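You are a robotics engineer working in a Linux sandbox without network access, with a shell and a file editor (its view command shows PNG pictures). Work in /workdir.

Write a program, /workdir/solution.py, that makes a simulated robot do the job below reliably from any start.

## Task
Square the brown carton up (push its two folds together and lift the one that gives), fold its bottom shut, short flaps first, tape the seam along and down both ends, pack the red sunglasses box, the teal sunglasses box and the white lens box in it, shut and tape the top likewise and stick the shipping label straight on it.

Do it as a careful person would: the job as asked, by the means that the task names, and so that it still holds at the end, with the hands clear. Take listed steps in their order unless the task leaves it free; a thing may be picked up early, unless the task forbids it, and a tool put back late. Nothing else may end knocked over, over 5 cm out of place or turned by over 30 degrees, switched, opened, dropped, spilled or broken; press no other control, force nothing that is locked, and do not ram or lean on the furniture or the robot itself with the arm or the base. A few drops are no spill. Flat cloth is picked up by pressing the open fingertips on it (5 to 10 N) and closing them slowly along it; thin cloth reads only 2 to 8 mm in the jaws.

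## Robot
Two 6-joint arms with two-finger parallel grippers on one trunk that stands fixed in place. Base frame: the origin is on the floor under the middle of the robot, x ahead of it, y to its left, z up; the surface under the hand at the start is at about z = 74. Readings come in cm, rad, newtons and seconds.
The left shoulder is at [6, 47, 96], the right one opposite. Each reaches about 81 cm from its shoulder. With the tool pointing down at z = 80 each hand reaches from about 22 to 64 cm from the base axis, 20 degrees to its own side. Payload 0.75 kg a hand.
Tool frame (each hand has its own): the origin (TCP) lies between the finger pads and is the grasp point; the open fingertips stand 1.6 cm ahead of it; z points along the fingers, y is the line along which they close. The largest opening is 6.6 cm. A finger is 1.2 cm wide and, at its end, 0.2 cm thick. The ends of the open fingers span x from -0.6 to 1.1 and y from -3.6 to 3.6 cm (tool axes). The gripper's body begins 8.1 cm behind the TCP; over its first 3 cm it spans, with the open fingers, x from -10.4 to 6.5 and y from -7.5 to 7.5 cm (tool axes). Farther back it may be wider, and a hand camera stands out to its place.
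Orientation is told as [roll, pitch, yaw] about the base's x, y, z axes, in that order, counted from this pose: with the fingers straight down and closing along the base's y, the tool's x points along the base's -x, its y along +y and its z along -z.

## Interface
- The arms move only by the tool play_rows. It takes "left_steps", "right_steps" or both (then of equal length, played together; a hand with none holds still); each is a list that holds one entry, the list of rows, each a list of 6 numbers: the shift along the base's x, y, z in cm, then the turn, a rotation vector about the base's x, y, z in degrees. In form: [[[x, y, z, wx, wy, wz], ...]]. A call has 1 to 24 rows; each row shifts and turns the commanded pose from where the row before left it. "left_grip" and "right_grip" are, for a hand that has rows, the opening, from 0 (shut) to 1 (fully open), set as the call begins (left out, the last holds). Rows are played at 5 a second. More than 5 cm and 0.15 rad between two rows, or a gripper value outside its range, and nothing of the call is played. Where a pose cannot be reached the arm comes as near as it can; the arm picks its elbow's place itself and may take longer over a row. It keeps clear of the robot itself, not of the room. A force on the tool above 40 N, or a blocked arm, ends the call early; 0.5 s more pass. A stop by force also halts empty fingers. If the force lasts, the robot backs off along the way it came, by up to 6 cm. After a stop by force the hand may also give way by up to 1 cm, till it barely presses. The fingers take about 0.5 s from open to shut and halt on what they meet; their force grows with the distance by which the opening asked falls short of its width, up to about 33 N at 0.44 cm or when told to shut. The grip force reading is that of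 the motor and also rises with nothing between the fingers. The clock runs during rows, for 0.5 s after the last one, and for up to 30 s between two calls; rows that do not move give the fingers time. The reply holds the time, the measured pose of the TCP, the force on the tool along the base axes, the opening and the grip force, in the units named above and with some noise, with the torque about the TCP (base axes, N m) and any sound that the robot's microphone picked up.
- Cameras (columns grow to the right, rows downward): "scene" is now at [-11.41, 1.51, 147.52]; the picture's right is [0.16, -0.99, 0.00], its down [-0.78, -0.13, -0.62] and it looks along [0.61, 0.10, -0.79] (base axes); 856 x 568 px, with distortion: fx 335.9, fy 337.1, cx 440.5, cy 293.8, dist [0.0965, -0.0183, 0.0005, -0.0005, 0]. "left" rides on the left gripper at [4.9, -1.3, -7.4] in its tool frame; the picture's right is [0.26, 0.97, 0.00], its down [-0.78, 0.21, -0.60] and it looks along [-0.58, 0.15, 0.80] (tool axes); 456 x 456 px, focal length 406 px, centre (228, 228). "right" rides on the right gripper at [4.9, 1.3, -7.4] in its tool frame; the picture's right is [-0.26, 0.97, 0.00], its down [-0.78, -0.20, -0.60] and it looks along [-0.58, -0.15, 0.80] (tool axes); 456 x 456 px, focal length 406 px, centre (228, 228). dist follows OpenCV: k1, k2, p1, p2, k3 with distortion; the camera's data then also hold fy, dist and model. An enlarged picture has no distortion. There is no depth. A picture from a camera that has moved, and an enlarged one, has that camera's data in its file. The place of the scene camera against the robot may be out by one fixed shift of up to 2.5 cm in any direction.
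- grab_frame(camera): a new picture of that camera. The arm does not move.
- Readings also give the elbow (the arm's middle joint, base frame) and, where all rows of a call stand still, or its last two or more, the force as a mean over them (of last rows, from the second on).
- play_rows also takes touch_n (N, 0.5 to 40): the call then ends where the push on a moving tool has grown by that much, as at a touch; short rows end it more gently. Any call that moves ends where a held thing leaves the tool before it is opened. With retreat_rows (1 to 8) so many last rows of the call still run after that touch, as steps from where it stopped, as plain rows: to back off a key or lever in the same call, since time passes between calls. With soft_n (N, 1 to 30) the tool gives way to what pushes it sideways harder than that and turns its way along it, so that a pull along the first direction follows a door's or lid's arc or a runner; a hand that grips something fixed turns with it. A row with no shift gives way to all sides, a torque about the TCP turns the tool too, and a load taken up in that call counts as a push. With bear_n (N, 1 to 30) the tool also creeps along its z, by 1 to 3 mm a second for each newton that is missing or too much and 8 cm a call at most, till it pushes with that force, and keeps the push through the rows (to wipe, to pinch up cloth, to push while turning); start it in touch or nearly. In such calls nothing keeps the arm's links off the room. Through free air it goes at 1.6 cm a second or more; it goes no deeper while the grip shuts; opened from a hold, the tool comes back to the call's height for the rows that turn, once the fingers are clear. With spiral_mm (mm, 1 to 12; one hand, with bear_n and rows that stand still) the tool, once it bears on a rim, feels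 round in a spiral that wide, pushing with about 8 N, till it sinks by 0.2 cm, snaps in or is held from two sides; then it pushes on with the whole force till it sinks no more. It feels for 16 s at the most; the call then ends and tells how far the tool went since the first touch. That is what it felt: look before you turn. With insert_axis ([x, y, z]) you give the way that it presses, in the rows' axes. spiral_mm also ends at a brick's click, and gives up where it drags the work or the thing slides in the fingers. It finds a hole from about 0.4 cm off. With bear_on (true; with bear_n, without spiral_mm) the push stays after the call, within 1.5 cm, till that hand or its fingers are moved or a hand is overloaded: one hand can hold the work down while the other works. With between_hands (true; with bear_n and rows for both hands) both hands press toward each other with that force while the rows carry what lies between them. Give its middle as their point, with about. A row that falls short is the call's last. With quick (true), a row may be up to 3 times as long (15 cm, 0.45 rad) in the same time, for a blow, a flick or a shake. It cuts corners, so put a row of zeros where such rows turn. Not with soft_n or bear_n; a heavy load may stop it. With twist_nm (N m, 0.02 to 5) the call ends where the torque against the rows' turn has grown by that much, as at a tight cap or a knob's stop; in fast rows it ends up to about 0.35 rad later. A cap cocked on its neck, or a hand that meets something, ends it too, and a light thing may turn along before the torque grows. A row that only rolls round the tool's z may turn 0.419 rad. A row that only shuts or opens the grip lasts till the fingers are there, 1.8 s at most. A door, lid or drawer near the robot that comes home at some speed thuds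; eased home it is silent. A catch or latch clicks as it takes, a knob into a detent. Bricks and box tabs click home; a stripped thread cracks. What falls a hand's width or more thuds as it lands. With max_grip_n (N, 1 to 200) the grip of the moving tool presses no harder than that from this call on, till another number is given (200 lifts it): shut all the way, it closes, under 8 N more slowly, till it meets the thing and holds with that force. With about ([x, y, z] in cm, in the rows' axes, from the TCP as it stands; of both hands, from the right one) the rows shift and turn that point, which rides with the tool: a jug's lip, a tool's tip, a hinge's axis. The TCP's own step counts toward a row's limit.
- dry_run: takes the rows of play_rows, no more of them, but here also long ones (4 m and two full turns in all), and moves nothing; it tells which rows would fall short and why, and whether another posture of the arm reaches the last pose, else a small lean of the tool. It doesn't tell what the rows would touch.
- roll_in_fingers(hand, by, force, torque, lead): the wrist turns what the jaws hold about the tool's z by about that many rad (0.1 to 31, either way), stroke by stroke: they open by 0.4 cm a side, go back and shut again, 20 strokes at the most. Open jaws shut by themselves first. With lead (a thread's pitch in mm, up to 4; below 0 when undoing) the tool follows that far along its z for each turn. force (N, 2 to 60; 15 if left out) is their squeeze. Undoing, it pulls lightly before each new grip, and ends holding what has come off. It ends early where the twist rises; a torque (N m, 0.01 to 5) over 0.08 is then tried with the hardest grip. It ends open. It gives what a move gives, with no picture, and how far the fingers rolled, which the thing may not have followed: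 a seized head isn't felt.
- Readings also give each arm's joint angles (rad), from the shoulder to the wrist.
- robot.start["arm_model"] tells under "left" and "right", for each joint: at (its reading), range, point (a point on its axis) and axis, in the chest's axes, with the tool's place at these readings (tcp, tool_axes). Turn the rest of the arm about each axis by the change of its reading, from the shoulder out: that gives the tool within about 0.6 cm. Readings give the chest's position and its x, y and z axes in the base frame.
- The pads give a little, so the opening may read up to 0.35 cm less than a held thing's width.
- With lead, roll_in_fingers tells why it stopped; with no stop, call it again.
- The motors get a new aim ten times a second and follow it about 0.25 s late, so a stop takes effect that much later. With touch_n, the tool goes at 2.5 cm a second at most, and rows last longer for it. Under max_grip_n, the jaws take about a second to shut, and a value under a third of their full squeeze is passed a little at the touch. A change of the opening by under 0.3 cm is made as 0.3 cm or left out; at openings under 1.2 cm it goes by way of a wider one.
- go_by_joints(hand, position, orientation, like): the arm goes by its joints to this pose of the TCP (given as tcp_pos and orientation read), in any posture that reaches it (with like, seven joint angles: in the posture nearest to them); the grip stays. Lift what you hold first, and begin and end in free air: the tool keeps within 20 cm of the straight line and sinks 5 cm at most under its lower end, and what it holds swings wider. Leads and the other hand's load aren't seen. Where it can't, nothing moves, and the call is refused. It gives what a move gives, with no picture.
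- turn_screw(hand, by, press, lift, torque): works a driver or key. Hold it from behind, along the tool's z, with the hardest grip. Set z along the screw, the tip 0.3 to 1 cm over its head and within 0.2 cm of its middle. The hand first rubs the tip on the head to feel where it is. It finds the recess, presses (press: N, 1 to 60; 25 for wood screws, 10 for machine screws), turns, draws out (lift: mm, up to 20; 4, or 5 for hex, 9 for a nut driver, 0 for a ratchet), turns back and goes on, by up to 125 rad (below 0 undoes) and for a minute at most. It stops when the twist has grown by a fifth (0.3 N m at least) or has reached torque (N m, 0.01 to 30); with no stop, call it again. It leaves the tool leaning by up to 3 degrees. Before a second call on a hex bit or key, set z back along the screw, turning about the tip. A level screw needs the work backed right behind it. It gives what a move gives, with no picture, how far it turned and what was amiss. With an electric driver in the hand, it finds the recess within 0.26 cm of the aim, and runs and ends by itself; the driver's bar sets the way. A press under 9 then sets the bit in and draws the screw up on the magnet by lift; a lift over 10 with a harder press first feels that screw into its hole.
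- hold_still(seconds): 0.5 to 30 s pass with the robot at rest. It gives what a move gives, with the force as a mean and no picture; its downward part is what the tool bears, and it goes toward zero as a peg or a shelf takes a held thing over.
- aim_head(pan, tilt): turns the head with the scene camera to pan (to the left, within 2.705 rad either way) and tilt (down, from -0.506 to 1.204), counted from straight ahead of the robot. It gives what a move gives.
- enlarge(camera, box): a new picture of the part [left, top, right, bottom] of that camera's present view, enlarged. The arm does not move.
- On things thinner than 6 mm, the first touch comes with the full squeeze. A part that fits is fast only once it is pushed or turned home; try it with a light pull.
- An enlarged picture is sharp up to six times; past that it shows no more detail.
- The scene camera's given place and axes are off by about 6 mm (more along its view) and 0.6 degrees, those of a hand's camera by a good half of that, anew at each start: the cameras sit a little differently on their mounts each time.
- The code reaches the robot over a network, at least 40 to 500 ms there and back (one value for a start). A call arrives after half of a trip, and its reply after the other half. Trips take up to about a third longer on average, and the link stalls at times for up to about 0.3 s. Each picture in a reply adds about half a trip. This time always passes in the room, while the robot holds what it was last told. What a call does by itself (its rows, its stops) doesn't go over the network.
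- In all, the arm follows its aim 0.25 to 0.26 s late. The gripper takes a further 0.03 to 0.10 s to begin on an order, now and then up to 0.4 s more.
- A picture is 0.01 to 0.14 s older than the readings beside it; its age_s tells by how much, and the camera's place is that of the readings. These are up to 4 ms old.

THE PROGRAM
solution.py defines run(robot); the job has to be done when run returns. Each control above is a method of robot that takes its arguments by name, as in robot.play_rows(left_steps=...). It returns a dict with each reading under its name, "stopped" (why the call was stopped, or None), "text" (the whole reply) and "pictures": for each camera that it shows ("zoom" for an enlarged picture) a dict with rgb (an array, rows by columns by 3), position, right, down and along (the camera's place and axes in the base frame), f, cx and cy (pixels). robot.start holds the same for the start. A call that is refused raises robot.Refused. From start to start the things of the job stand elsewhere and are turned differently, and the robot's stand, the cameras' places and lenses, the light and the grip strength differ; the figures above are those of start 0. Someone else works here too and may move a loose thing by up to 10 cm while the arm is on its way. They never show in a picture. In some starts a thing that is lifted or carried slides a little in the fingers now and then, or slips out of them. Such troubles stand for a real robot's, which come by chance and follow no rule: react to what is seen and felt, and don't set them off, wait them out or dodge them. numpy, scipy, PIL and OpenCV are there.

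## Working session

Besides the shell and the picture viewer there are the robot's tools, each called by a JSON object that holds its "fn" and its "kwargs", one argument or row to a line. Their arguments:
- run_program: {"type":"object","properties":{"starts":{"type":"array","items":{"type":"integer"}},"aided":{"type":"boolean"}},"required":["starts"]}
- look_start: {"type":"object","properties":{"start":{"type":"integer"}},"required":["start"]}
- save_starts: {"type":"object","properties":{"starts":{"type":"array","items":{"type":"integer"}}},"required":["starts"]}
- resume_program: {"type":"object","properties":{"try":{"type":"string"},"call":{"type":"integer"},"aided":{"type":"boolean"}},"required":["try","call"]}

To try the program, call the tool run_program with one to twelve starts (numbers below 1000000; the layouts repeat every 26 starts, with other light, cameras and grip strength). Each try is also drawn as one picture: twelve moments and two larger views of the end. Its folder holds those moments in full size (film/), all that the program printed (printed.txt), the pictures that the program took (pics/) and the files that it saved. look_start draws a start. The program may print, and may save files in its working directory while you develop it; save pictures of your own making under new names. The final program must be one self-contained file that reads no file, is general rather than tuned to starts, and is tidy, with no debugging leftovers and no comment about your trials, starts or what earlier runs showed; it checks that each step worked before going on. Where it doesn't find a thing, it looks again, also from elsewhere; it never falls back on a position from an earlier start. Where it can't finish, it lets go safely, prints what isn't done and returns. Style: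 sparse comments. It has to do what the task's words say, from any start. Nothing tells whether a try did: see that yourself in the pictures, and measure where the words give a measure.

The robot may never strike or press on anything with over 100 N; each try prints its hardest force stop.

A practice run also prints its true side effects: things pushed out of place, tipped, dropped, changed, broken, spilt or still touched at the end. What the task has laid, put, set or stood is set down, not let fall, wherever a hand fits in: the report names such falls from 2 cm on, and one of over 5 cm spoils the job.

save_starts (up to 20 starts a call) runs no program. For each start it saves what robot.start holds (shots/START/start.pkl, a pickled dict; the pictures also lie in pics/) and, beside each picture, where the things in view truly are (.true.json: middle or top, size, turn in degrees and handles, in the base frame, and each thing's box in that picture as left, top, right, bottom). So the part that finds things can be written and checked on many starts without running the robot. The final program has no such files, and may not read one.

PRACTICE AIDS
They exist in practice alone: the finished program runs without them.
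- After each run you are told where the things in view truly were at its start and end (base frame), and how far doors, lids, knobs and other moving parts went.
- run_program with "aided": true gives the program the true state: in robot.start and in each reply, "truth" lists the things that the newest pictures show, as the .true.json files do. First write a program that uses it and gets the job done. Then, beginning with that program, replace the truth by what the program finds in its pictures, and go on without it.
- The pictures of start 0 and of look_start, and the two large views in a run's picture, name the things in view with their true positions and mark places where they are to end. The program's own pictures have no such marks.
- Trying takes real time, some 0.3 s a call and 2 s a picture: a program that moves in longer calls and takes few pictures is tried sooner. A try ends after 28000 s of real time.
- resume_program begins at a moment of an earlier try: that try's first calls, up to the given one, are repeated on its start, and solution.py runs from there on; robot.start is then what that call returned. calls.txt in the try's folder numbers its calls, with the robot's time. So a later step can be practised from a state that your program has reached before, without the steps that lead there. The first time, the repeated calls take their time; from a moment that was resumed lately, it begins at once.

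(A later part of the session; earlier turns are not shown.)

{"fn": "run_program", "kwargs": {
  "starts": [13,14,15,16,17,18,19,20,21,22,23,24]
}}

```text
start 13: the program ran to its end; ended at 2551 s after 1087 calls; force stops 1, the hardest at 45 N; side effects: none; picture: runs/103_start13/film.png
truly, at the start (base frame, cm): brown carton middle [38.5, -19.9, 74.2], turned -85.0 degrees; red sunglasses box middle [39.8, -3.1, 76.1], turned 0.0 degrees; brown carton inside top [34.0, -20.3, 82.8], turned -85.0 degrees; teal sunglasses box middle [44.4, 14.4, 76.1], turned 98.0 degrees; white lens box middle [32.5, 6.3, 76.0], turned -103.0 degrees; shipping label middle [56.5, 7.5, 81.5], turned -54.0 degrees; label feeder middle [58.6, 9.1, 77.7], turned -54.0 degrees; brown carton left bottom flap middle [29.2, -17.2, 74.9], turned to 0.0 degrees (shut 90.0, open 0.0); brown carton left wall middle [38.2, -16.4, 74.9], turned to 2.0 degrees (shut 90.0, open 0.0); brown carton front bottom flap middle [29.1, -20.7, 74.2], turned to 0.0 degrees (shut 90.0, open 0.0); brown carton left top flap middle [47.1, -15.6, 74.9], turned to 0.0 degrees (shut 90.0, open 0.0); brown carton front top flap middle [47.8, -19.1, 74.2], turned to 0.0 degrees (shut 90.0, open 0.0); brown carton back bottom flap middle [30.6, -37.6, 75.2], turned to 0.0 degrees (shut 90.0, open 0.0); brown carton back wall middle [39.9, -36.8, 75.2], turned to 178.0 degrees (shut 90.0, open 0.0); brown carton back top flap middle [49.3, -36.0, 75.2], turned to 0.0 degrees (shut 90.0, open 0.0)
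truly, at the end (base frame, cm): brown carton middle [42.8, -11.4, 79.2], turned -28.0 degrees; shipping label middle [35.1, -16.8, 84.5], turned -121.0 degrees; red tape gun middle [40.9, -66.9, 76.9], turned -5.0 degrees; brown carton back top flap middle [36.8, -22.9, 84.3], turned to 89.9 degrees (shut 90.0, open 0.0); brown carton back wall middle [34.8, -26.8, 79.2], turned to 90.3 degrees (shut 90.0, open 0.0); brown carton right top flap middle [45.7, -22.7, 83.9], turned to 89.8 degrees (shut 90.0, open 0.0); brown carton left top flap middle [31.8, -15.4, 83.9], turned to 89.8 degrees (shut 90.0, open 0.0)
truly, parts that move: brown carton left bottom flap turns from 90 (shut) to 0 (open) degrees: 0 at the start, -13.7 to 126.4 on the way, 89.7 at the end; brown carton left wall turns from 90 (shut) to 0 (open) degrees: 2 at the start, 2 to 133.9 on the way, 89.7 at the end; brown carton front bottom flap turns from 90 (shut) to 0 (open) degrees: 0 at the start, 0 to 90.3 on the way, 90 at the end; brown carton left top flap turns from 90 (shut) to 0 (open) degrees: 0 at the start, -6.2 to 124.6 on the way, 89.8 at the end; brown carton front top flap turns from 90 (shut) to 0 (open) degrees: 0 at the start, -6.1 to 90.3 on the way, 90.1 at the end; brown carton back bottom flap turns from 90 (shut) to 0 (open) degrees: 0 at the start, -7 to 90.3 on the way, 90 at the end; brown carton back wall turns from 90 (shut) to 0 (open) degrees: 178 at the start, 46.1 to 178 on the way, 90.3 at the end; brown carton back top flap turns from 90 (shut) to 0 (open) degrees: 0 at the start, -1.5 to 90.3 on the way, 89.9 at the end
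tape: stopped in row 18 (right hand): the held thing left the tool; the commanded pose is now the measured one
stick: stopped in row 2 (left hand): the force on the tool passed its limit at 45 N (the readings are from after the stop); the commanded pose is now the measured one
UNDONE [] cpu 79

start 14: the program ran to its end; ended at 2062 s after 1063 calls; force stops 0; side effects: none; picture: runs/103_start14/film.png
truly, at the start (base frame, cm): red sunglasses box middle [40.9, 12.4, 76.1], turned -17.0 degrees; brown carton inside top [44.7, -8.2, 82.8], turned -86.0 degrees; teal sunglasses box middle [56.2, 28.2, 76.1], turned -22.0 degrees; white lens box middle [38.5, 26.2, 76.0], turned -139.0 degrees; shipping label middle [70.1, 21.3, 81.5], turned -95.0 degrees; brown carton front bottom flap middle [39.8, -8.6, 74.2], turned to 0.0 degrees (shut 90.0, open 0.0); brown carton left bottom flap middle [39.9, -5.1, 74.9], turned to 0.0 degrees (shut 90.0, open 0.0); brown carton back bottom flap middle [41.1, -25.6, 75.2], turned to 0.0 degrees (shut 90.0, open 0.0); brown carton left wall middle [48.9, -4.4, 74.9], turned to 2.0 degrees (shut 90.0, open 0.0); brown carton right bottom flap middle [41.8, -29.0, 74.5], turned to -0.0 degrees (shut 90.0, open 0.0); brown carton back wall middle [50.5, -24.8, 75.2], turned to 178.0 degrees (shut 90.0, open 0.0); brown carton left top flap middle [57.9, -3.7, 74.9], turned to 0.0 degrees (shut 90.0, open 0.0); brown carton front top flap middle [58.5, -7.2, 74.2], turned to 0.0 degrees (shut 90.0, open 0.0); brown carton back top flap middle [59.8, -24.1, 75.2], turned to 0.0 degrees (shut 90.0, open 0.0); label feeder middle [72.7, 21.1, 77.7], turned -95.0 degrees
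truly, at the end (base frame, cm): brown carton middle [44.8, -8.2, 79.2], turned -35.0 degrees; shipping label middle [37.3, -18.6, 84.5], turned -129.0 degrees; brown carton back wall middle [34.9, -22.5, 79.2], turned to 90.7 degrees (shut 90.0, open 0.0); brown carton back top flap middle [37.4, -19.0, 84.3], turned to 90.1 degrees (shut 90.0, open 0.0); red tape gun middle [53.5, -47.8, 76.9], turned 21.0 degrees; brown carton right top flap middle [46.2, -19.9, 83.9], turned to 89.9 degrees (shut 90.0, open 0.0)
truly, parts that move: brown carton front bottom flap turns from 90 (shut) to 0 (open) degrees: 0 at the start, -1.7 to 90.3 on the way, 90 at the end; brown carton left bottom flap turns from 90 (shut) to 0 (open) degrees: 0 at the start, -16.1 to 126.9 on the way, 89.7 at the end; brown carton back bottom flap turns from 90 (shut) to 0 (open) degrees: 0 at the start, -13.6 to 90.3 on the way, 90 at the end; brown carton left wall turns from 90 (shut) to 0 (open) degrees: 2 at the start, 2 to 129.5 on the way, 89.3 at the end; brown carton right bottom flap turns from 90 (shut) to 0 (open) degrees: -0 at the start, -2.1 to 131.7 on the way, 89.7 at the end; brown carton back wall turns from 90 (shut) to 0 (open) degrees: 178 at the start, 50.5 to 178 on the way, 90.7 at the end; brown carton left top flap turns from 90 (shut) to 0 (open) degrees: 0 at the start, -2.9 to 124.6 on the way, 89.9 at the end; brown carton front top flap turns from 90 (shut) to 0 (open) degrees: 0 at the start, -5.9 to 90.3 on the way, 90.2 at the end
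UNDONE [] cpu 81

start 15: the program ran to its end; ended at 2315 s after 1136 calls; force stops 0; side effects: none; picture: runs/103_start15/film.png
truly, at the start (base frame, cm): red sunglasses box middle [33.4, 19.5, 76.1], turned -2.0 degrees; brown carton inside top [35.4, -1.0, 82.8], turned -90.0 degrees; teal sunglasses box middle [35.8, 29.2, 76.1], turned 3.0 degrees; white lens box middle [46.1, 19.8, 76.0], turned 89.0 degrees; shipping label middle [55.9, 29.0, 81.5], turned -90.0 degrees; label feeder middle [58.5, 29.0, 77.7], turned -90.0 degrees; brown carton front bottom flap middle [30.5, -1.0, 74.2], turned to 0.0 degrees (shut 90.0, open 0.0); brown carton left bottom flap middle [30.9, 2.5, 74.9], turned to 0.0 degrees (shut 90.0, open 0.0); brown carton back bottom flap middle [30.5, -18.0, 75.2], turned to 0.0 degrees (shut 90.0, open 0.0); brown carton left wall middle [39.9, 2.5, 74.9], turned to 2.0 degrees (shut 90.0, open 0.0); brown carton back wall middle [39.9, -18.0, 75.2], turned to 178.0 degrees (shut 90.0, open 0.0); brown carton left top flap middle [48.9, 2.5, 74.9], turned to 0.0 degrees (shut 90.0, open 0.0); brown carton front top flap middle [49.3, -1.0, 74.2], turned to 0.0 degrees (shut 90.0, open 0.0); brown carton back top flap middle [49.3, -18.0, 75.2], turned to 0.0 degrees (shut 90.0, open 0.0)
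truly, at the end (base frame, cm): brown carton middle [44.2, -10.7, 79.2], turned -47.0 degrees; red sunglasses box middle [38.2, -11.0, 76.8], turned 134.0 degrees; brown carton inside top [37.9, -16.7, 74.8], turned -47.0 degrees; teal sunglasses box middle [31.8, -17.3, 76.8], turned -45.0 degrees; white lens box middle [43.4, -23.3, 76.7], turned 134.0 degrees; shipping label middle [55.9, 29.0, 81.5], turned -90.0 degrees; red tape gun middle [40.0, -46.9, 76.7], turned 129.0 degrees; brown carton back top flap middle [33.8, -20.8, 87.5], turned to 41.7 degrees (shut 90.0, open 0.0); brown carton right top flap middle [43.4, -22.5, 84.1], turned to 87.2 degrees (shut 90.0, open 0.0); brown carton back wall middle [31.7, -22.8, 79.2], turned to 90.6 degrees (shut 90.0, open 0.0); brown carton right wall middle [46.4, -25.6, 79.2], turned to 89.4 degrees (shut 90.0, open 0.0)
truly, parts that move: brown carton front bottom flap turns from 90 (shut) to 0 (open) degrees: 0 at the start, -0.2 to 90.3 on the way, 90 at the end; brown carton left bottom flap turns from 90 (shut) to 0 (open) degrees: 0 at the start, -13.1 to 126.5 on the way, 89.7 at the end; brown carton back bottom flap turns from 90 (shut) to 0 (open) degrees: 0 at the start, -11.2 to 90.3 on the way, 90 at the end; brown carton left wall turns from 90 (shut) to 0 (open) degrees: 2 at the start, 2 to 131.9 on the way, 89.4 at the end; brown carton back wall turns from 90 (shut) to 0 (open) degrees: 178 at the start, 48.1 to 178 on the way, 90.6 at the end; brown carton left top flap turns from 90 (shut) to 0 (open) degrees: 0 at the start, -2.4 to 124.6 on the way, 87.9 at the end; brown carton front top flap turns from 90 (shut) to 0 (open) degrees: 0 at the start, -3.7 to 90.3 on the way, 52.9 at the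 end; brown carton back top flap turns from 90 (shut) to 0 (open) degrees: 0 at the start, -0.4 to 90.3 on the way, 41.7 at the end
prepare: stopped in row 5 (left hand): the held thing left the tool; the commanded pose is now the measured one
tape: stopped in row 7 (right hand): the held thing left the tool; the commanded pose is now the measured one
tape: the tape gun isn't to be seen
tape: the tape gun isn't to be seen
tape: the tape gun isn't to be seen
tape: the tape gun isn't to be seen
tape: the tape gun isn't to be seen
tape: the tape gun isn't to be seen
UNDONE ["tape the top (the tape gun isn't to be seen)", 'put the tape gun back', 'stick the label on'] cpu 101

start 16: the program ran to its end; ended at 3935 s after 2024 calls; force stops 1, the hardest at 40 N; side effects: none; picture: runs/103_start16/film.png
truly, at the start (base frame, cm): red sunglasses box middle [35.2, -4.5, 76.1], turned 25.0 degrees; brown carton inside top [35.4, -26.0, 82.8], turned -90.0 degrees; teal sunglasses box middle [33.2, 14.0, 76.1], turned -87.0 degrees; white lens box middle [60.0, -8.6, 76.0], turned 116.0 degrees; shipping label middle [55.9, 4.0, 81.5], turned -90.0 degrees; brown carton back wall middle [39.9, -43.0, 75.2], turned to 178.0 degrees (shut 90.0, open 0.0); brown carton left wall middle [39.9, -22.5, 74.9], turned to 2.0 degrees (shut 90.0, open 0.0); brown carton front bottom flap middle [30.5, -26.0, 74.2], turned to 0.0 degrees (shut 90.0, open 0.0); brown carton back bottom flap middle [30.5, -43.0, 75.2], turned to 0.0 degrees (shut 90.0, open 0.0); brown carton left bottom flap middle [30.9, -22.5, 74.9], turned to 0.0 degrees (shut 90.0, open 0.0); brown carton front top flap middle [49.3, -26.0, 74.2], turned to 0.0 degrees (shut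 90.0, open 0.0); brown carton back top flap middle [49.3, -43.0, 75.2], turned to 0.0 degrees (shut 90.0, open 0.0); brown carton left top flap middle [48.9, -22.5, 74.9], turned to 0.0 degrees (shut 90.0, open 0.0); label feeder middle [58.5, 4.0, 77.7], turned -90.0 degrees; red tape gun middle [42.3, -67.1, 76.9], turned 10.0 degrees; carton leaflet middle [77.3, -34.5, 87.3], turned -90.0 degrees
truly, at the end (base frame, cm): brown carton middle [45.4, -7.2, 79.2], turned -26.0 degrees; shipping label middle [38.7, -18.4, 84.5], turned -128.0 degrees; red tape gun middle [42.9, -66.9, 76.9], turned 10.0 degrees; brown carton back wall middle [37.8, -22.8, 79.2], turned to 89.8 degrees (shut 90.0, open 0.0); brown carton back top flap middle [39.6, -18.9, 84.3], turned to 90.1 degrees (shut 90.0, open 0.0)
truly, parts that move: brown carton back wall turns from 90 (shut) to 0 (open) degrees: 178 at the start, 51.3 to 178 on the way, 89.8 at the end; brown carton left wall turns from 90 (shut) to 0 (open) degrees: 2 at the start, 2 to 128.7 on the way, 90.2 at the end; brown carton front bottom flap turns from 90 (shut) to 0 (open) degrees: 0 at the start, -1.5 to 90.3 on the way, 90 at the end; brown carton back bottom flap turns from 90 (shut) to 0 (open) degrees: 0 at the start, -11.2 to 90.3 on the way, 90 at the end; brown carton left bottom flap turns from 90 (shut) to 0 (open) degrees: 0 at the start, -14.3 to 127.5 on the way, 89.7 at the end; brown carton front top flap turns from 90 (shut) to 0 (open) degrees: 0 at the start, -3.8 to 90.3 on the way, 90.2 at the end; brown carton back top flap turns from 90 (shut) to 0 (open) degrees: 0 at the start, -5 to 90.3 on the way, 90.1 at the end; brown carton left top flap turns from 90 (shut) to 0 (open) degrees: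 0 at the start, -6.4 to 124.6 on the way, 89.9 at the end
prepare: stopped in row 3 (left hand): the force on the tool passed its limit at 40 N (the readings are from after the stop); the commanded pose is now the measured one
prepare: the red box isn't where it was
tape: the seam runs out of reach
tape: stopped in row 4 (right hand): the arm was blocked; the commanded pose is now the measured one
UNDONE ['tape down both ends'] cpu 165

start 17: the program ran to its end; ended at 2959 s after 1349 calls; force stops 0; side effects: none; picture: runs/103_start17/film.png
truly, at the start (base frame, cm): red sunglasses box middle [36.3, 14.0, 76.1], turned -19.0 degrees; brown carton inside top [35.5, -4.6, 82.8], turned -99.0 degrees; teal sunglasses box middle [38.4, 29.5, 76.1], turned -28.0 degrees; white lens box middle [58.6, 8.5, 76.0], turned -96.0 degrees; shipping label middle [53.4, 27.5, 81.5], turned -79.0 degrees; brown carton left bottom flap middle [31.6, -0.4, 74.9], turned to 0.0 degrees (shut 90.0, open 0.0); brown carton left wall middle [40.5, -1.8, 74.9], turned to 2.0 degrees (shut 90.0, open 0.0); brown carton front bottom flap middle [30.7, -3.8, 74.2], turned to 0.0 degrees (shut 90.0, open 0.0); label feeder middle [56.0, 28.0, 77.7], turned -79.0 degrees; brown carton left top flap middle [49.4, -3.2, 74.9], turned to 0.0 degrees (shut 90.0, open 0.0); brown carton front top flap middle [49.2, -6.7, 74.2], turned to 0.0 degrees (shut 90.0, open 0.0); brown carton back bottom flap middle [28.0, -20.6, 75.2], turned to 0.0 degrees (shut 90.0, open 0.0); brown carton back wall middle [37.3, -22.0, 75.2], turned to 178.0 degrees (shut 90.0, open 0.0); brown carton back top flap middle [46.6, -23.5, 75.2], turned to 0.0 degrees (shut 90.0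, open 0.0)
truly, at the end (base frame, cm): brown carton middle [44.1, -7.3, 79.2], turned -38.0 degrees; shipping label middle [35.4, -16.9, 84.5], turned -129.0 degrees; red tape gun middle [51.9, -45.0, 76.9], turned 18.0 degrees; brown carton back wall middle [33.4, -21.0, 79.2], turned to 90.4 degrees (shut 90.0, open 0.0); brown carton back top flap middle [36.1, -17.6, 84.3], turned to 90.1 degrees (shut 90.0, open 0.0); brown carton right top flap middle [44.9, -19.0, 83.9], turned to 89.9 degrees (shut 90.0, open 0.0)
truly, parts that move: brown carton left bottom flap turns from 90 (shut) to 0 (open) degrees: 0 at the start, -14.9 to 126.9 on the way, 89.7 at the end; brown carton left wall turns from 90 (shut) to 0 (open) degrees: 2 at the start, 2 to 128.6 on the way, 89.6 at the end; brown carton front bottom flap turns from 90 (shut) to 0 (open) degrees: 0 at the start, -6.3 to 90.3 on the way, 90 at the end; brown carton left top flap turns from 90 (shut) to 0 (open) degrees: 0 at the start, -3.2 to 124.6 on the way, 89.9 at the end; brown carton front top flap turns from 90 (shut) to 0 (open) degrees: 0 at the start, -5.5 to 90.3 on the way, 90.2 at the end; brown carton back bottom flap turns from 90 (shut) to 0 (open) degrees: 0 at the start, -12.9 to 90.3 on the way, 90 at the end; brown carton back wall turns from 90 (shut) to 0 (open) degrees: 178 at the start, 51.4 to 178 on the way, 90.4 at the end; brown carton back top flap turns from 90 (shut) to 0 (open) degrees: 0 at the start, -2.2 to 90.3 on the way, 90.1 at the end
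tape: the seam runs out of reach
UNDONE [] cpu 110

start 18: the program ran to its end; ended at 2202 s after 1091 calls; force stops 0; side effects: none; picture: runs/103_start18/film.png
truly, at the start (base frame, cm): brown carton middle [47.3, -7.0, 74.2], turned -85.0 degrees; red sunglasses box middle [43.3, 16.5, 76.1], turned -25.0 degrees; brown carton inside top [42.9, -7.4, 82.8], turned -85.0 degrees; teal sunglasses box middle [38.1, 29.9, 76.1], turned -2.0 degrees; white lens box middle [59.2, 15.9, 76.0], turned -102.0 degrees; shipping label middle [58.2, 35.2, 81.5], turned -52.0 degrees; brown carton left bottom flap middle [38.1, -4.2, 74.9], turned to 0.0 degrees (shut 90.0, open 0.0); brown carton front bottom flap middle [38.0, -7.8, 74.2], turned to 0.0 degrees (shut 90.0, open 0.0); brown carton left wall middle [47.1, -3.5, 74.9], turned to 2.0 degrees (shut 90.0, open 0.0); brown carton back bottom flap middle [39.3, -24.7, 75.2], turned to 0.0 degrees (shut 90.0, open 0.0); brown carton back wall middle [48.7, -24.0, 75.2], turned to 178.0 degrees (shut 90.0, open 0.0); brown carton left top flap middle [56.0, -2.8, 74.9], turned to 0.0 degrees (shut 90.0, open 0.0); brown carton front top flap middle [56.7, -6.3, 74.2], turned to 0.0 degrees (shut 90.0, open 0.0); brown carton back top flap middle [58.0, -23.2, 75.2], turned to 0.0 degrees (shut 90.0, open 0.0); red tape gun middle [47.7, -43.9, 76.9], turned 17.0 degrees
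truly, at the end (base frame, cm): brown carton middle [42.6, -8.4, 79.2], turned -39.0 degrees; shipping label middle [34.0, -18.6, 84.5], turned -129.0 degrees; red tape gun middle [47.3, -43.2, 76.9], turned 25.0 degrees; brown carton back top flap middle [34.6, -18.7, 84.3], turned to 90.0 degrees (shut 90.0, open 0.0); brown carton back wall middle [31.9, -22.1, 79.2], turned to 90.5 degrees (shut 90.0, open 0.0); brown carton right top flap middle [43.4, -20.2, 83.9], turned to 89.9 degrees (shut 90.0, open 0.0); brown carton right wall middle [46.7, -22.9, 79.2], turned to 89.5 degrees (shut 90.0, open 0.0)
truly, parts that move: brown carton left bottom flap turns from 90 (shut) to 0 (open) degrees: 0 at the start, -15.5 to 127.1 on the way, 89.7 at the end; brown carton front bottom flap turns from 90 (shut) to 0 (open) degrees: 0 at the start, 0 to 90.3 on the way, 90 at the end; brown carton left wall turns from 90 (shut) to 0 (open) degrees: 2 at the start, 2 to 132.1 on the way, 89.5 at the end; brown carton back bottom flap turns from 90 (shut) to 0 (open) degrees: 0 at the start, -16 to 90.3 on the way, 90 at the end; brown carton back wall turns from 90 (shut) to 0 (open) degrees: 178 at the start, 47.9 to 178 on the way, 90.5 at the end; brown carton left top flap turns from 90 (shut) to 0 (open) degrees: 0 at the start, -4.9 to 124.6 on the way, 89.9 at the end; brown carton front top flap turns from 90 (shut) to 0 (open) degrees: 0 at the start, -6.3 to 90.3 on the way, 90.2 at the end; brown carton back top flap turns from 90 (shut) to 0 (open) degrees: 0 at the start, -2.4 to 90.3 on the way, 90 at the end
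prepare: the white box isn't where it was
tape: stopped in row 9 (right hand): the held thing left the tool; the commanded pose is now the measured one
UNDONE [] cpu 89

start 19: the program ran to its end; ended at 1586 s after 699 calls; force stops 0; side effects: none; picture: runs/103_start19/film.png
truly, at the start (base frame, cm): red sunglasses box middle [36.2, 12.4, 76.1], turned -2.0 degrees; brown carton inside top [32.2, -15.0, 82.8], turned -73.0 degrees; teal sunglasses box middle [35.3, 30.5, 76.1], turned 33.0 degrees; white lens box middle [54.2, 7.5, 76.0], turned 90.0 degrees; shipping label middle [50.6, 27.0, 81.5], turned -67.0 degrees; label feeder middle [52.9, 28.1, 77.7], turned -67.0 degrees; brown carton left wall middle [35.4, -10.3, 74.9], turned to 2.0 degrees (shut 90.0, open 0.0); brown carton left bottom flap middle [26.8, -12.9, 74.9], turned to 0.0 degrees (shut 90.0, open 0.0); brown carton front bottom flap middle [27.5, -16.4, 74.2], turned to 0.0 degrees (shut 90.0, open 0.0); brown carton left top flap middle [44.0, -7.7, 74.9], turned to 0.0 degrees (shut 90.0, open 0.0); brown carton front top flap middle [45.4, -10.9, 74.2], turned to 0.0 degrees (shut 90.0, open 0.0); brown carton back wall middle [41.4, -29.9, 75.2], turned to 178.0 degrees (shut 90.0, open 0.0); brown carton back bottom flap middle [32.4, -32.6, 75.2], turned to 0.0 degrees (shut 90.0, open 0.0); brown carton back top flap middle [50.4, -27.2, 75.2], turned to 0.0 degrees (shut 90.0, open 0.0); carton leaflet middle [73.3, -11.2, 87.3], turned -99.0 degrees
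truly, at the end (base frame, cm): brown carton middle [42.0, 4.1, 79.2], turned -57.0 degrees; red sunglasses box middle [34.4, 18.2, 76.1], turned 16.0 degrees; teal sunglasses box middle [35.3, 30.5, 76.1], turned 33.0 degrees; white lens box middle [55.7, 8.3, 76.0], turned 106.0 degrees; shipping label middle [50.6, 27.0, 81.5], turned -67.0 degrees; red tape gun middle [53.8, -54.2, 76.9], turned 27.0 degrees
truly, parts that move: brown carton left wall turns from 90 (shut) to 0 (open) degrees: 2 at the start, 2 to 132.8 on the way, 89.6 at the end; brown carton left bottom flap turns from 90 (shut) to 0 (open) degrees: 0 at the start, -13.7 to 126.8 on the way, 89.8 at the end; brown carton front bottom flap turns from 90 (shut) to 0 (open) degrees: 0 at the start, 0 to 90.3 on the way, 90 at the end; brown carton left top flap turns from 90 (shut) to 0 (open) degrees: 0 at the start, -1.4 to 7.5 on the way, 1.4 at the end; brown carton front top flap turns from 90 (shut) to 0 (open) degrees: 0 at the start, -8.6 to 3.1 on the way, -0.4 at the end; brown carton back wall turns from 90 (shut) to 0 (open) degrees: 178 at the start, 47.2 to 178 on the way, 90.4 at the end; brown carton back bottom flap turns from 90 (shut) to 0 (open) degrees: 0 at the start, -13.7 to 90.3 on the way, 90.1 at the end; brown carton back top flap turns from 90 (shut) to 0 (open) degrees: 0 at the start, -1.1 to 4.9 on the way, 1 at the end
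fill: no room for the red box
fill: no room for the red box
fill: no room for the red box
fill: no room for the red box
fill: no room for the red box
fill: no room for the red box
fill: no room for the red box
UNDONE ['pack the boxes (no room for the red box)', 'fold the top shut', 'tape the top', 'put the tape gun back', 'stick the label on'] cpu 83

start 20: the program ran to its end; ended at 2239 s after 1010 calls; force stops 0; side effects: none; picture: runs/103_start20/film.png
truly, at the start (base frame, cm): brown carton middle [44.0, -11.6, 74.2], turned -74.0 degrees; red sunglasses box middle [47.1, 9.5, 76.1], turned -2.0 degrees; brown carton inside top [39.8, -12.8, 82.8], turned -74.0 degrees; teal sunglasses box middle [46.3, 25.6, 76.1], turned 49.0 degrees; white lens box middle [32.9, 27.0, 76.0], turned 5.0 degrees; shipping label middle [60.1, 25.3, 81.5], turned -72.0 degrees; brown carton left bottom flap middle [34.4, -10.7, 74.9], turned to 0.0 degrees (shut 90.0, open 0.0); brown carton front bottom flap middle [35.0, -14.2, 74.2], turned to 0.0 degrees (shut 90.0, open 0.0); brown carton left wall middle [43.0, -8.2, 74.9], turned to 2.0 degrees (shut 90.0, open 0.0); brown carton left top flap middle [51.7, -5.7, 74.9], turned to 0.0 degrees (shut 90.0, open 0.0); brown carton back bottom flap middle [39.8, -30.5, 75.2], turned to 0.0 degrees (shut 90.0, open 0.0); brown carton front top flap middle [53.0, -8.9, 74.2], turned to 0.0 degrees (shut 90.0, open 0.0); brown carton back wall middle [48.8, -27.9, 75.2], turned to 178.0 degrees (shut 90.0, open 0.0); brown carton back top flap middle [57.8, -25.2, 75.2], turned to 0.0 degrees (shut 90.0, open 0.0); label feeder middle [62.6, 26.1, 77.7], turned -72.0 degrees; carton leaflet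 middle [79.0, -8.2, 87.3], turned -99.0 degrees
truly, at the end (base frame, cm): brown carton middle [42.6, -8.2, 79.2], turned -39.0 degrees; shipping label middle [34.3, -17.8, 84.5], turned -128.0 degrees; red tape gun middle [46.8, -55.2, 76.9], turned 21.0 degrees; brown carton back top flap middle [34.5, -18.4, 84.3], turned to 90.1 degrees (shut 90.0, open 0.0); brown carton back wall middle [31.8, -21.8, 79.2], turned to 90.4 degrees (shut 90.0, open 0.0); brown carton right top flap middle [43.3, -19.9, 83.9], turned to 89.9 degrees (shut 90.0, open 0.0)
truly, parts that move: brown carton left bottom flap turns from 90 (shut) to 0 (open) degrees: 0 at the start, -15.1 to 134.8 on the way, 89.7 at the end; brown carton front bottom flap turns from 90 (shut) to 0 (open) degrees: 0 at the start, -1.3 to 90.3 on the way, 90 at the end; brown carton left wall turns from 90 (shut) to 0 (open) degrees: 2 at the start, 2 to 131.2 on the way, 89.6 at the end; brown carton left top flap turns from 90 (shut) to 0 (open) degrees: 0 at the start, -2.8 to 124.6 on the way, 89.9 at the end; brown carton back bottom flap turns from 90 (shut) to 0 (open) degrees: 0 at the start, -14.4 to 90.3 on the way, 90 at the end; brown carton front top flap turns from 90 (shut) to 0 (open) degrees: 0 at the start, -6.1 to 90.3 on the way, 90.2 at the end; brown carton back wall turns from 90 (shut) to 0 (open) degrees: 178 at the start, 48.8 to 178 on the way, 90.4 at the end; brown carton back top flap turns from 90 (shut) to 0 (open) degrees: 0 at the start, -2.7 to 90.3 on the way, 90.1 at the end
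UNDONE [] cpu 77

start 21: the program ran to its end; ended at 491 s after 309 calls; force stops 0; side effects: none; picture: runs/103_start21/film.png
truly, at the start (base frame, cm): brown carton middle [49.2, -23.3, 74.2], turned -92.0 degrees; red sunglasses box middle [47.3, -5.1, 76.1], turned -3.0 degrees; brown carton inside top [44.8, -23.2, 82.8], turned -92.0 degrees; teal sunglasses box middle [48.7, 14.2, 76.1], turned -151.0 degrees; white lens box middle [54.6, 2.9, 76.0], turned -1.0 degrees; shipping label middle [62.5, 13.4, 81.5], turned -88.0 degrees; brown carton front bottom flap middle [39.9, -23.1, 74.2], turned to 0.0 degrees (shut 90.0, open 0.0); brown carton left bottom flap middle [40.3, -19.6, 74.9], turned to 0.0 degrees (shut 90.0, open 0.0); brown carton back bottom flap middle [39.4, -40.0, 75.2], turned to 0.0 degrees (shut 90.0, open 0.0); brown carton left wall middle [49.3, -19.8, 74.9], turned to 2.0 degrees (shut 90.0, open 0.0); brown carton right bottom flap middle [39.7, -43.6, 74.5], turned to -0.0 degrees (shut 90.0, open 0.0); brown carton back wall middle [48.8, -40.3, 75.2], turned to 178.0 degrees (shut 90.0, open 0.0); brown carton left top flap middle [58.3, -20.0, 74.9], turned to 0.0 degrees (shut 90.0, open 0.0); brown carton front top flap middle [58.6, -23.6, 74.2], turned to 0.0 degrees (shut 90.0, open 0.0); brown carton back top flap middle [58.2, -40.5, 75.2], turned to 0.0 degrees (shut 90.0, open 0.0); label feeder middle [65.1, 13.6, 77.7], turned -88.0 degrees
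truly, at the end (base frame, cm): red sunglasses box middle [39.6, 21.2, 76.1], turned 2.0 degrees; brown carton inside top [44.8, -23.2, 82.8], turned -92.0 degrees; teal sunglasses box middle [40.2, 31.3, 76.1], turned -175.0 degrees; white lens box middle [55.0, 31.3, 76.0], turned -86.0 degrees; shipping label middle [62.5, 13.4, 81.5], turned -88.0 degrees; brown carton back bottom flap middle [39.4, -40.0, 75.2], turned to 0.0 degrees (shut 90.0, open 0.0); brown carton back wall middle [48.8, -40.3, 75.2], turned to 178.0 degrees (shut 90.0, open 0.0)
truly, parts that move: brown carton front bottom flap turns from 90 (shut) to 0 (open) degrees: 0 at the start, 0 to 0 on the way, 0 at the end; brown carton left bottom flap turns from 90 (shut) to 0 (open) degrees: 0 at the start, 0 to 0 on the way, 0 at the end; brown carton back bottom flap turns from 90 (shut) to 0 (open) degrees: 0 at the start, 0 to 0 on the way, 0 at the end; brown carton left wall turns from 90 (shut) to 0 (open) degrees: 2 at the start, 2 to 2 on the way, 2 at the end; brown carton right bottom flap turns from 90 (shut) to 0 (open) degrees: -0 at the start, -0 to -0 on the way, -0 at the end; brown carton back wall turns from 90 (shut) to 0 (open) degrees: 178 at the start, 178 to 178 on the way, 178 at the end; brown carton left top flap turns from 90 (shut) to 0 (open) degrees: 0 at the start, 0 to 0 on the way, 0 at the end; brown carton front top flap turns from 90 (shut) to 0 (open) degrees: 0 at the start, 0 to 0 on the way, 0 at the end
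prepare: no room for the red box
prepare: no room for the red box
prepare: no room for the red box
prepare: no room for the red box
prepare: no room for the red box
prepare: no room for the red box
prepare: no room for the red box
UNDONE ['make room for the work (no room for the red box)', 'square the carton up', 'fold the bottom shut', 'tape the bottom', 'put the tape gun back', 'turn the carton over', 'pack the boxes', 'fold the top shut', 'tape the top', 'put the tape gun back', 'stick the label on'] cpu 54

start 22: the program ran to its end; ended at 2032 s after 1064 calls; force stops 0; side effects: none; picture: runs/103_start22/film.png
truly, at the start (base frame, cm): brown carton middle [32.7, -15.1, 74.2], turned -69.0 degrees; red sunglasses box middle [36.8, 10.7, 76.1], turned -18.0 degrees; brown carton inside top [28.6, -16.7, 82.8], turned -69.0 degrees; teal sunglasses box middle [42.0, 25.7, 76.1], turned 149.0 degrees; white lens box middle [54.1, -0.4, 76.0], turned -12.0 degrees; shipping label middle [57.0, 18.9, 81.5], turned -71.0 degrees; brown carton left wall middle [31.5, -11.8, 74.9], turned to 2.0 degrees (shut 90.0, open 0.0); brown carton left top flap middle [39.9, -8.6, 74.9], turned to 0.0 degrees (shut 90.0, open 0.0); brown carton left bottom flap middle [23.1, -15.0, 74.9], turned to 0.0 degrees (shut 90.0, open 0.0); brown carton front top flap middle [41.5, -11.8, 74.2], turned to 0.0 degrees (shut 90.0, open 0.0); brown carton front bottom flap middle [24.0, -18.4, 74.2], turned to 0.0 degrees (shut 90.0, open 0.0); label feeder middle [59.4, 19.7, 77.7], turned -71.0 degrees; brown carton back wall middle [38.8, -31.0, 75.2], turned to 178.0 degrees (shut 90.0, open 0.0); brown carton back top flap middle [47.5, -27.7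, 75.2], turned to 0.0 degrees (shut 90.0, open 0.0); brown carton back bottom flap middle [30.0, -34.3, 75.2], turned to 0.0 degrees (shut 90.0, open 0.0)
truly, at the end (base frame, cm): brown carton middle [43.9, -8.0, 79.2], turned -40.0 degrees; shipping label middle [35.3, -17.4, 84.5], turned -130.0 degrees; red tape gun middle [44.1, -58.6, 76.9], turned 3.0 degrees; brown carton back top flap middle [35.5, -18.0, 84.3], turned to 90.2 degrees (shut 90.0, open 0.0); brown carton back wall middle [32.7, -21.3, 79.2], turned to 90.5 degrees (shut 90.0, open 0.0); brown carton right top flap middle [44.3, -19.8, 83.9], turned to 89.9 degrees (shut 90.0, open 0.0)
truly, parts that move: brown carton left wall turns from 90 (shut) to 0 (open) degrees: 2 at the start, 2 to 133.1 on the way, 89.5 at the end; brown carton left top flap turns from 90 (shut) to 0 (open) degrees: 0 at the start, -4.2 to 124.4 on the way, 89.9 at the end; brown carton left bottom flap turns from 90 (shut) to 0 (open) degrees: 0 at the start, -12.9 to 125.7 on the way, 89.7 at the end; brown carton front top flap turns from 90 (shut) to 0 (open) degrees: 0 at the start, -4 to 90.3 on the way, 90.2 at the end; brown carton front bottom flap turns from 90 (shut) to 0 (open) degrees: 0 at the start, 0 to 90.3 on the way, 90 at the end; brown carton back wall turns from 90 (shut) to 0 (open) degrees: 178 at the start, 46.9 to 178 on the way, 90.5 at the end; brown carton back top flap turns from 90 (shut) to 0 (open) degrees: 0 at the start, -3.2 to 90.3 on the way, 90.2 at the end; brown carton back bottom flap turns from 90 (shut) to 0 (open) degrees: 0 at the start, -32.2 to 90.3 on the way, 90 at the end
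tape: stopped in row 4 (right hand): the arm was blocked; the commanded pose is now the measured one
UNDONE [] cpu 79

start 23: the program ran to its end; ended at 2304 s after 1273 calls; force stops 0; side effects: parcel label is still touched; picture: runs/103_start23/film.png
truly, at the start (base frame, cm): brown carton middle [39.9, -15.5, 74.2], turned -62.0 degrees; red sunglasses box middle [37.3, 9.1, 76.1], turned 1.0 degrees; brown carton inside top [36.0, -17.6, 82.8], turned -62.0 degrees; teal sunglasses box middle [37.7, 20.9, 76.1], turned -173.0 degrees; white lens box middle [55.9, 12.9, 76.0], turned -172.0 degrees; shipping label middle [68.7, 14.3, 81.5], turned -121.0 degrees; brown carton left wall middle [38.3, -12.4, 74.9], turned to 2.0 degrees (shut 90.0, open 0.0); brown carton left bottom flap middle [30.3, -16.6, 74.9], turned to 0.0 degrees (shut 90.0, open 0.0); brown carton left top flap middle [46.3, -8.2, 74.9], turned to 0.0 degrees (shut 90.0, open 0.0); brown carton front bottom flap middle [31.6, -19.9, 74.2], turned to 0.0 degrees (shut 90.0, open 0.0); brown carton front top flap middle [48.2, -11.2, 74.2], turned to 0.0 degrees (shut 90.0, open 0.0); label feeder middle [70.9, 12.9, 77.7], turned -121.0 degrees; brown carton back wall middle [47.8, -30.6, 75.2], turned to 178.0 degrees (shut 90.0, open 0.0); brown carton back bottom flap middle [39.5, -34.9, 75.2], turned to 0.0 degrees (shut 90.0, open 0.0); brown carton back top flap middle [56.1, -26.2, 75.2], turned to 0.0 degrees (shut 90.0, open 0.0)
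truly, at the end (base frame, cm): brown carton middle [42.7, -6.6, 79.2], turned -40.0 degrees; shipping label middle [26.3, 55.4, 101.9], turned -175.0 degrees; brown carton back top flap middle [34.4, -16.7, 84.3], turned to 89.8 degrees (shut 90.0, open 0.0); brown carton back wall middle [31.6, -20.0, 79.2], turned to 90.4 degrees (shut 90.0, open 0.0); brown carton right top flap middle [43.2, -18.4, 83.9], turned to 90.0 degrees (shut 90.0, open 0.0)
truly, parts that move: brown carton left wall turns from 90 (shut) to 0 (open) degrees: 2 at the start, 2 to 126.4 on the way, 89.6 at the end; brown carton left bottom flap turns from 90 (shut) to 0 (open) degrees: 0 at the start, -15.6 to 135.4 on the way, 89.7 at the end; brown carton left top flap turns from 90 (shut) to 0 (open) degrees: 0 at the start, -3.8 to 124.6 on the way, 90 at the end; brown carton front bottom flap turns from 90 (shut) to 0 (open) degrees: 0 at the start, -1.5 to 90.3 on the way, 90 at the end; brown carton front top flap turns from 90 (shut) to 0 (open) degrees: 0 at the start, -6 to 90.3 on the way, 90.3 at the end; brown carton back wall turns from 90 (shut) to 0 (open) degrees: 178 at the start, 53.6 to 178 on the way, 90.4 at the end; brown carton back bottom flap turns from 90 (shut) to 0 (open) degrees: 0 at the start, -17.4 to 90.3 on the way, 90 at the end; brown carton back top flap turns from 90 (shut) to 0 (open) degrees: 0 at the start, -1.5 to 90.3 on the way, 89.8 at the end
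prepare: stopped in row 4 (left hand): the held thing left the tool; the commanded pose is now the measured one
prepare: the white box isn't where it was
stick: stopped in row 7 (left hand): the held thing left the tool; the commanded pose is now the measured one
stick: the label isn't to be seen
stick: the label isn't to be seen
stick: the label isn't to be seen
stick: the label isn't to be seen
stick: the label isn't to be seen
UNDONE ["stick the label on (it doesn't come right)"] cpu 96

start 24: the program ran to its end; ended at 2462 s after 1309 calls; force stops 0; side effects: none; picture: runs/103_start24/film.png
truly, at the start (base frame, cm): brown carton middle [35.9, -17.1, 74.2], turned -94.0 degrees; red sunglasses box middle [33.4, 4.5, 76.1], turned -2.0 degrees; brown carton inside top [31.5, -16.8, 82.8], turned -94.0 degrees; teal sunglasses box middle [36.7, 11.7, 76.1], turned 179.0 degrees; white lens box middle [57.2, -6.6, 76.0], turned -115.0 degrees; shipping label middle [55.9, 14.0, 81.5], turned -90.0 degrees; brown carton back top flap middle [44.2, -34.6, 75.2], turned to 0.0 degrees (shut 90.0, open 0.0); brown carton back wall middle [34.8, -34.0, 75.2], turned to 178.0 degrees (shut 90.0, open 0.0); brown carton front top flap middle [45.3, -17.7, 74.2], turned to 0.0 degrees (shut 90.0, open 0.0); brown carton left top flap middle [45.1, -14.1, 74.9], turned to 0.0 degrees (shut 90.0, open 0.0); brown carton back bottom flap middle [25.5, -33.4, 75.2], turned to 0.0 degrees (shut 90.0, open 0.0); brown carton left wall middle [36.1, -13.6, 74.9], turned to 2.0 degrees (shut 90.0, open 0.0); brown carton left bottom flap middle [27.2, -13.0, 74.9], turned to 0.0 degrees (shut 90.0, open 0.0); label feeder middle [58.5, 14.0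, 77.7], turned -90.0 degrees; brown carton front bottom flap middle [26.6, -16.5, 74.2], turned to 0.0 degrees (shut 90.0, open 0.0); red tape gun middle [42.3, -57.1, 76.9], turned 10.0 degrees
truly, at the end (base frame, cm): brown carton middle [45.0, -5.0, 79.2], turned -35.0 degrees; shipping label middle [36.7, -14.7, 84.5], turned -120.0 degrees; red tape gun middle [43.7, -57.4, 76.9], turned 9.0 degrees; brown carton back wall middle [35.1, -19.3, 79.2], turned to 90.4 degrees (shut 90.0, open 0.0); brown carton back top flap middle [37.6, -15.8, 84.3], turned to 90.1 degrees (shut 90.0, open 0.0)
truly, parts that move: brown carton back top flap turns from 90 (shut) to 0 (open) degrees: 0 at the start, -2.5 to 90.3 on the way, 90.1 at the end; brown carton back wall turns from 90 (shut) to 0 (open) degrees: 178 at the start, 50.2 to 178 on the way, 90.4 at the end; brown carton front top flap turns from 90 (shut) to 0 (open) degrees: 0 at the start, -4.6 to 90.3 on the way, 90.2 at the end; brown carton left top flap turns from 90 (shut) to 0 (open) degrees: 0 at the start, -3.1 to 124.6 on the way, 89.9 at the end; brown carton back bottom flap turns from 90 (shut) to 0 (open) degrees: 0 at the start, -13.4 to 90.3 on the way, 90 at the end; brown carton left wall turns from 90 (shut) to 0 (open) degrees: 2 at the start, 2 to 129.8 on the way, 89.6 at the end; brown carton left bottom flap turns from 90 (shut) to 0 (open) degrees: 0 at the start, -16.2 to 126.6 on the way, 89.7 at the end; brown carton front bottom flap turns from 90 (shut) to 0 (open) degrees: 0 at the start, -1.9 to 90.3 on the way, 90 at the end
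fill: the teal box isn't where it was
fill: stopped in row 4 (left hand): the held thing left the tool; the commanded pose is now the measured one
UNDONE [] cpu 106
```

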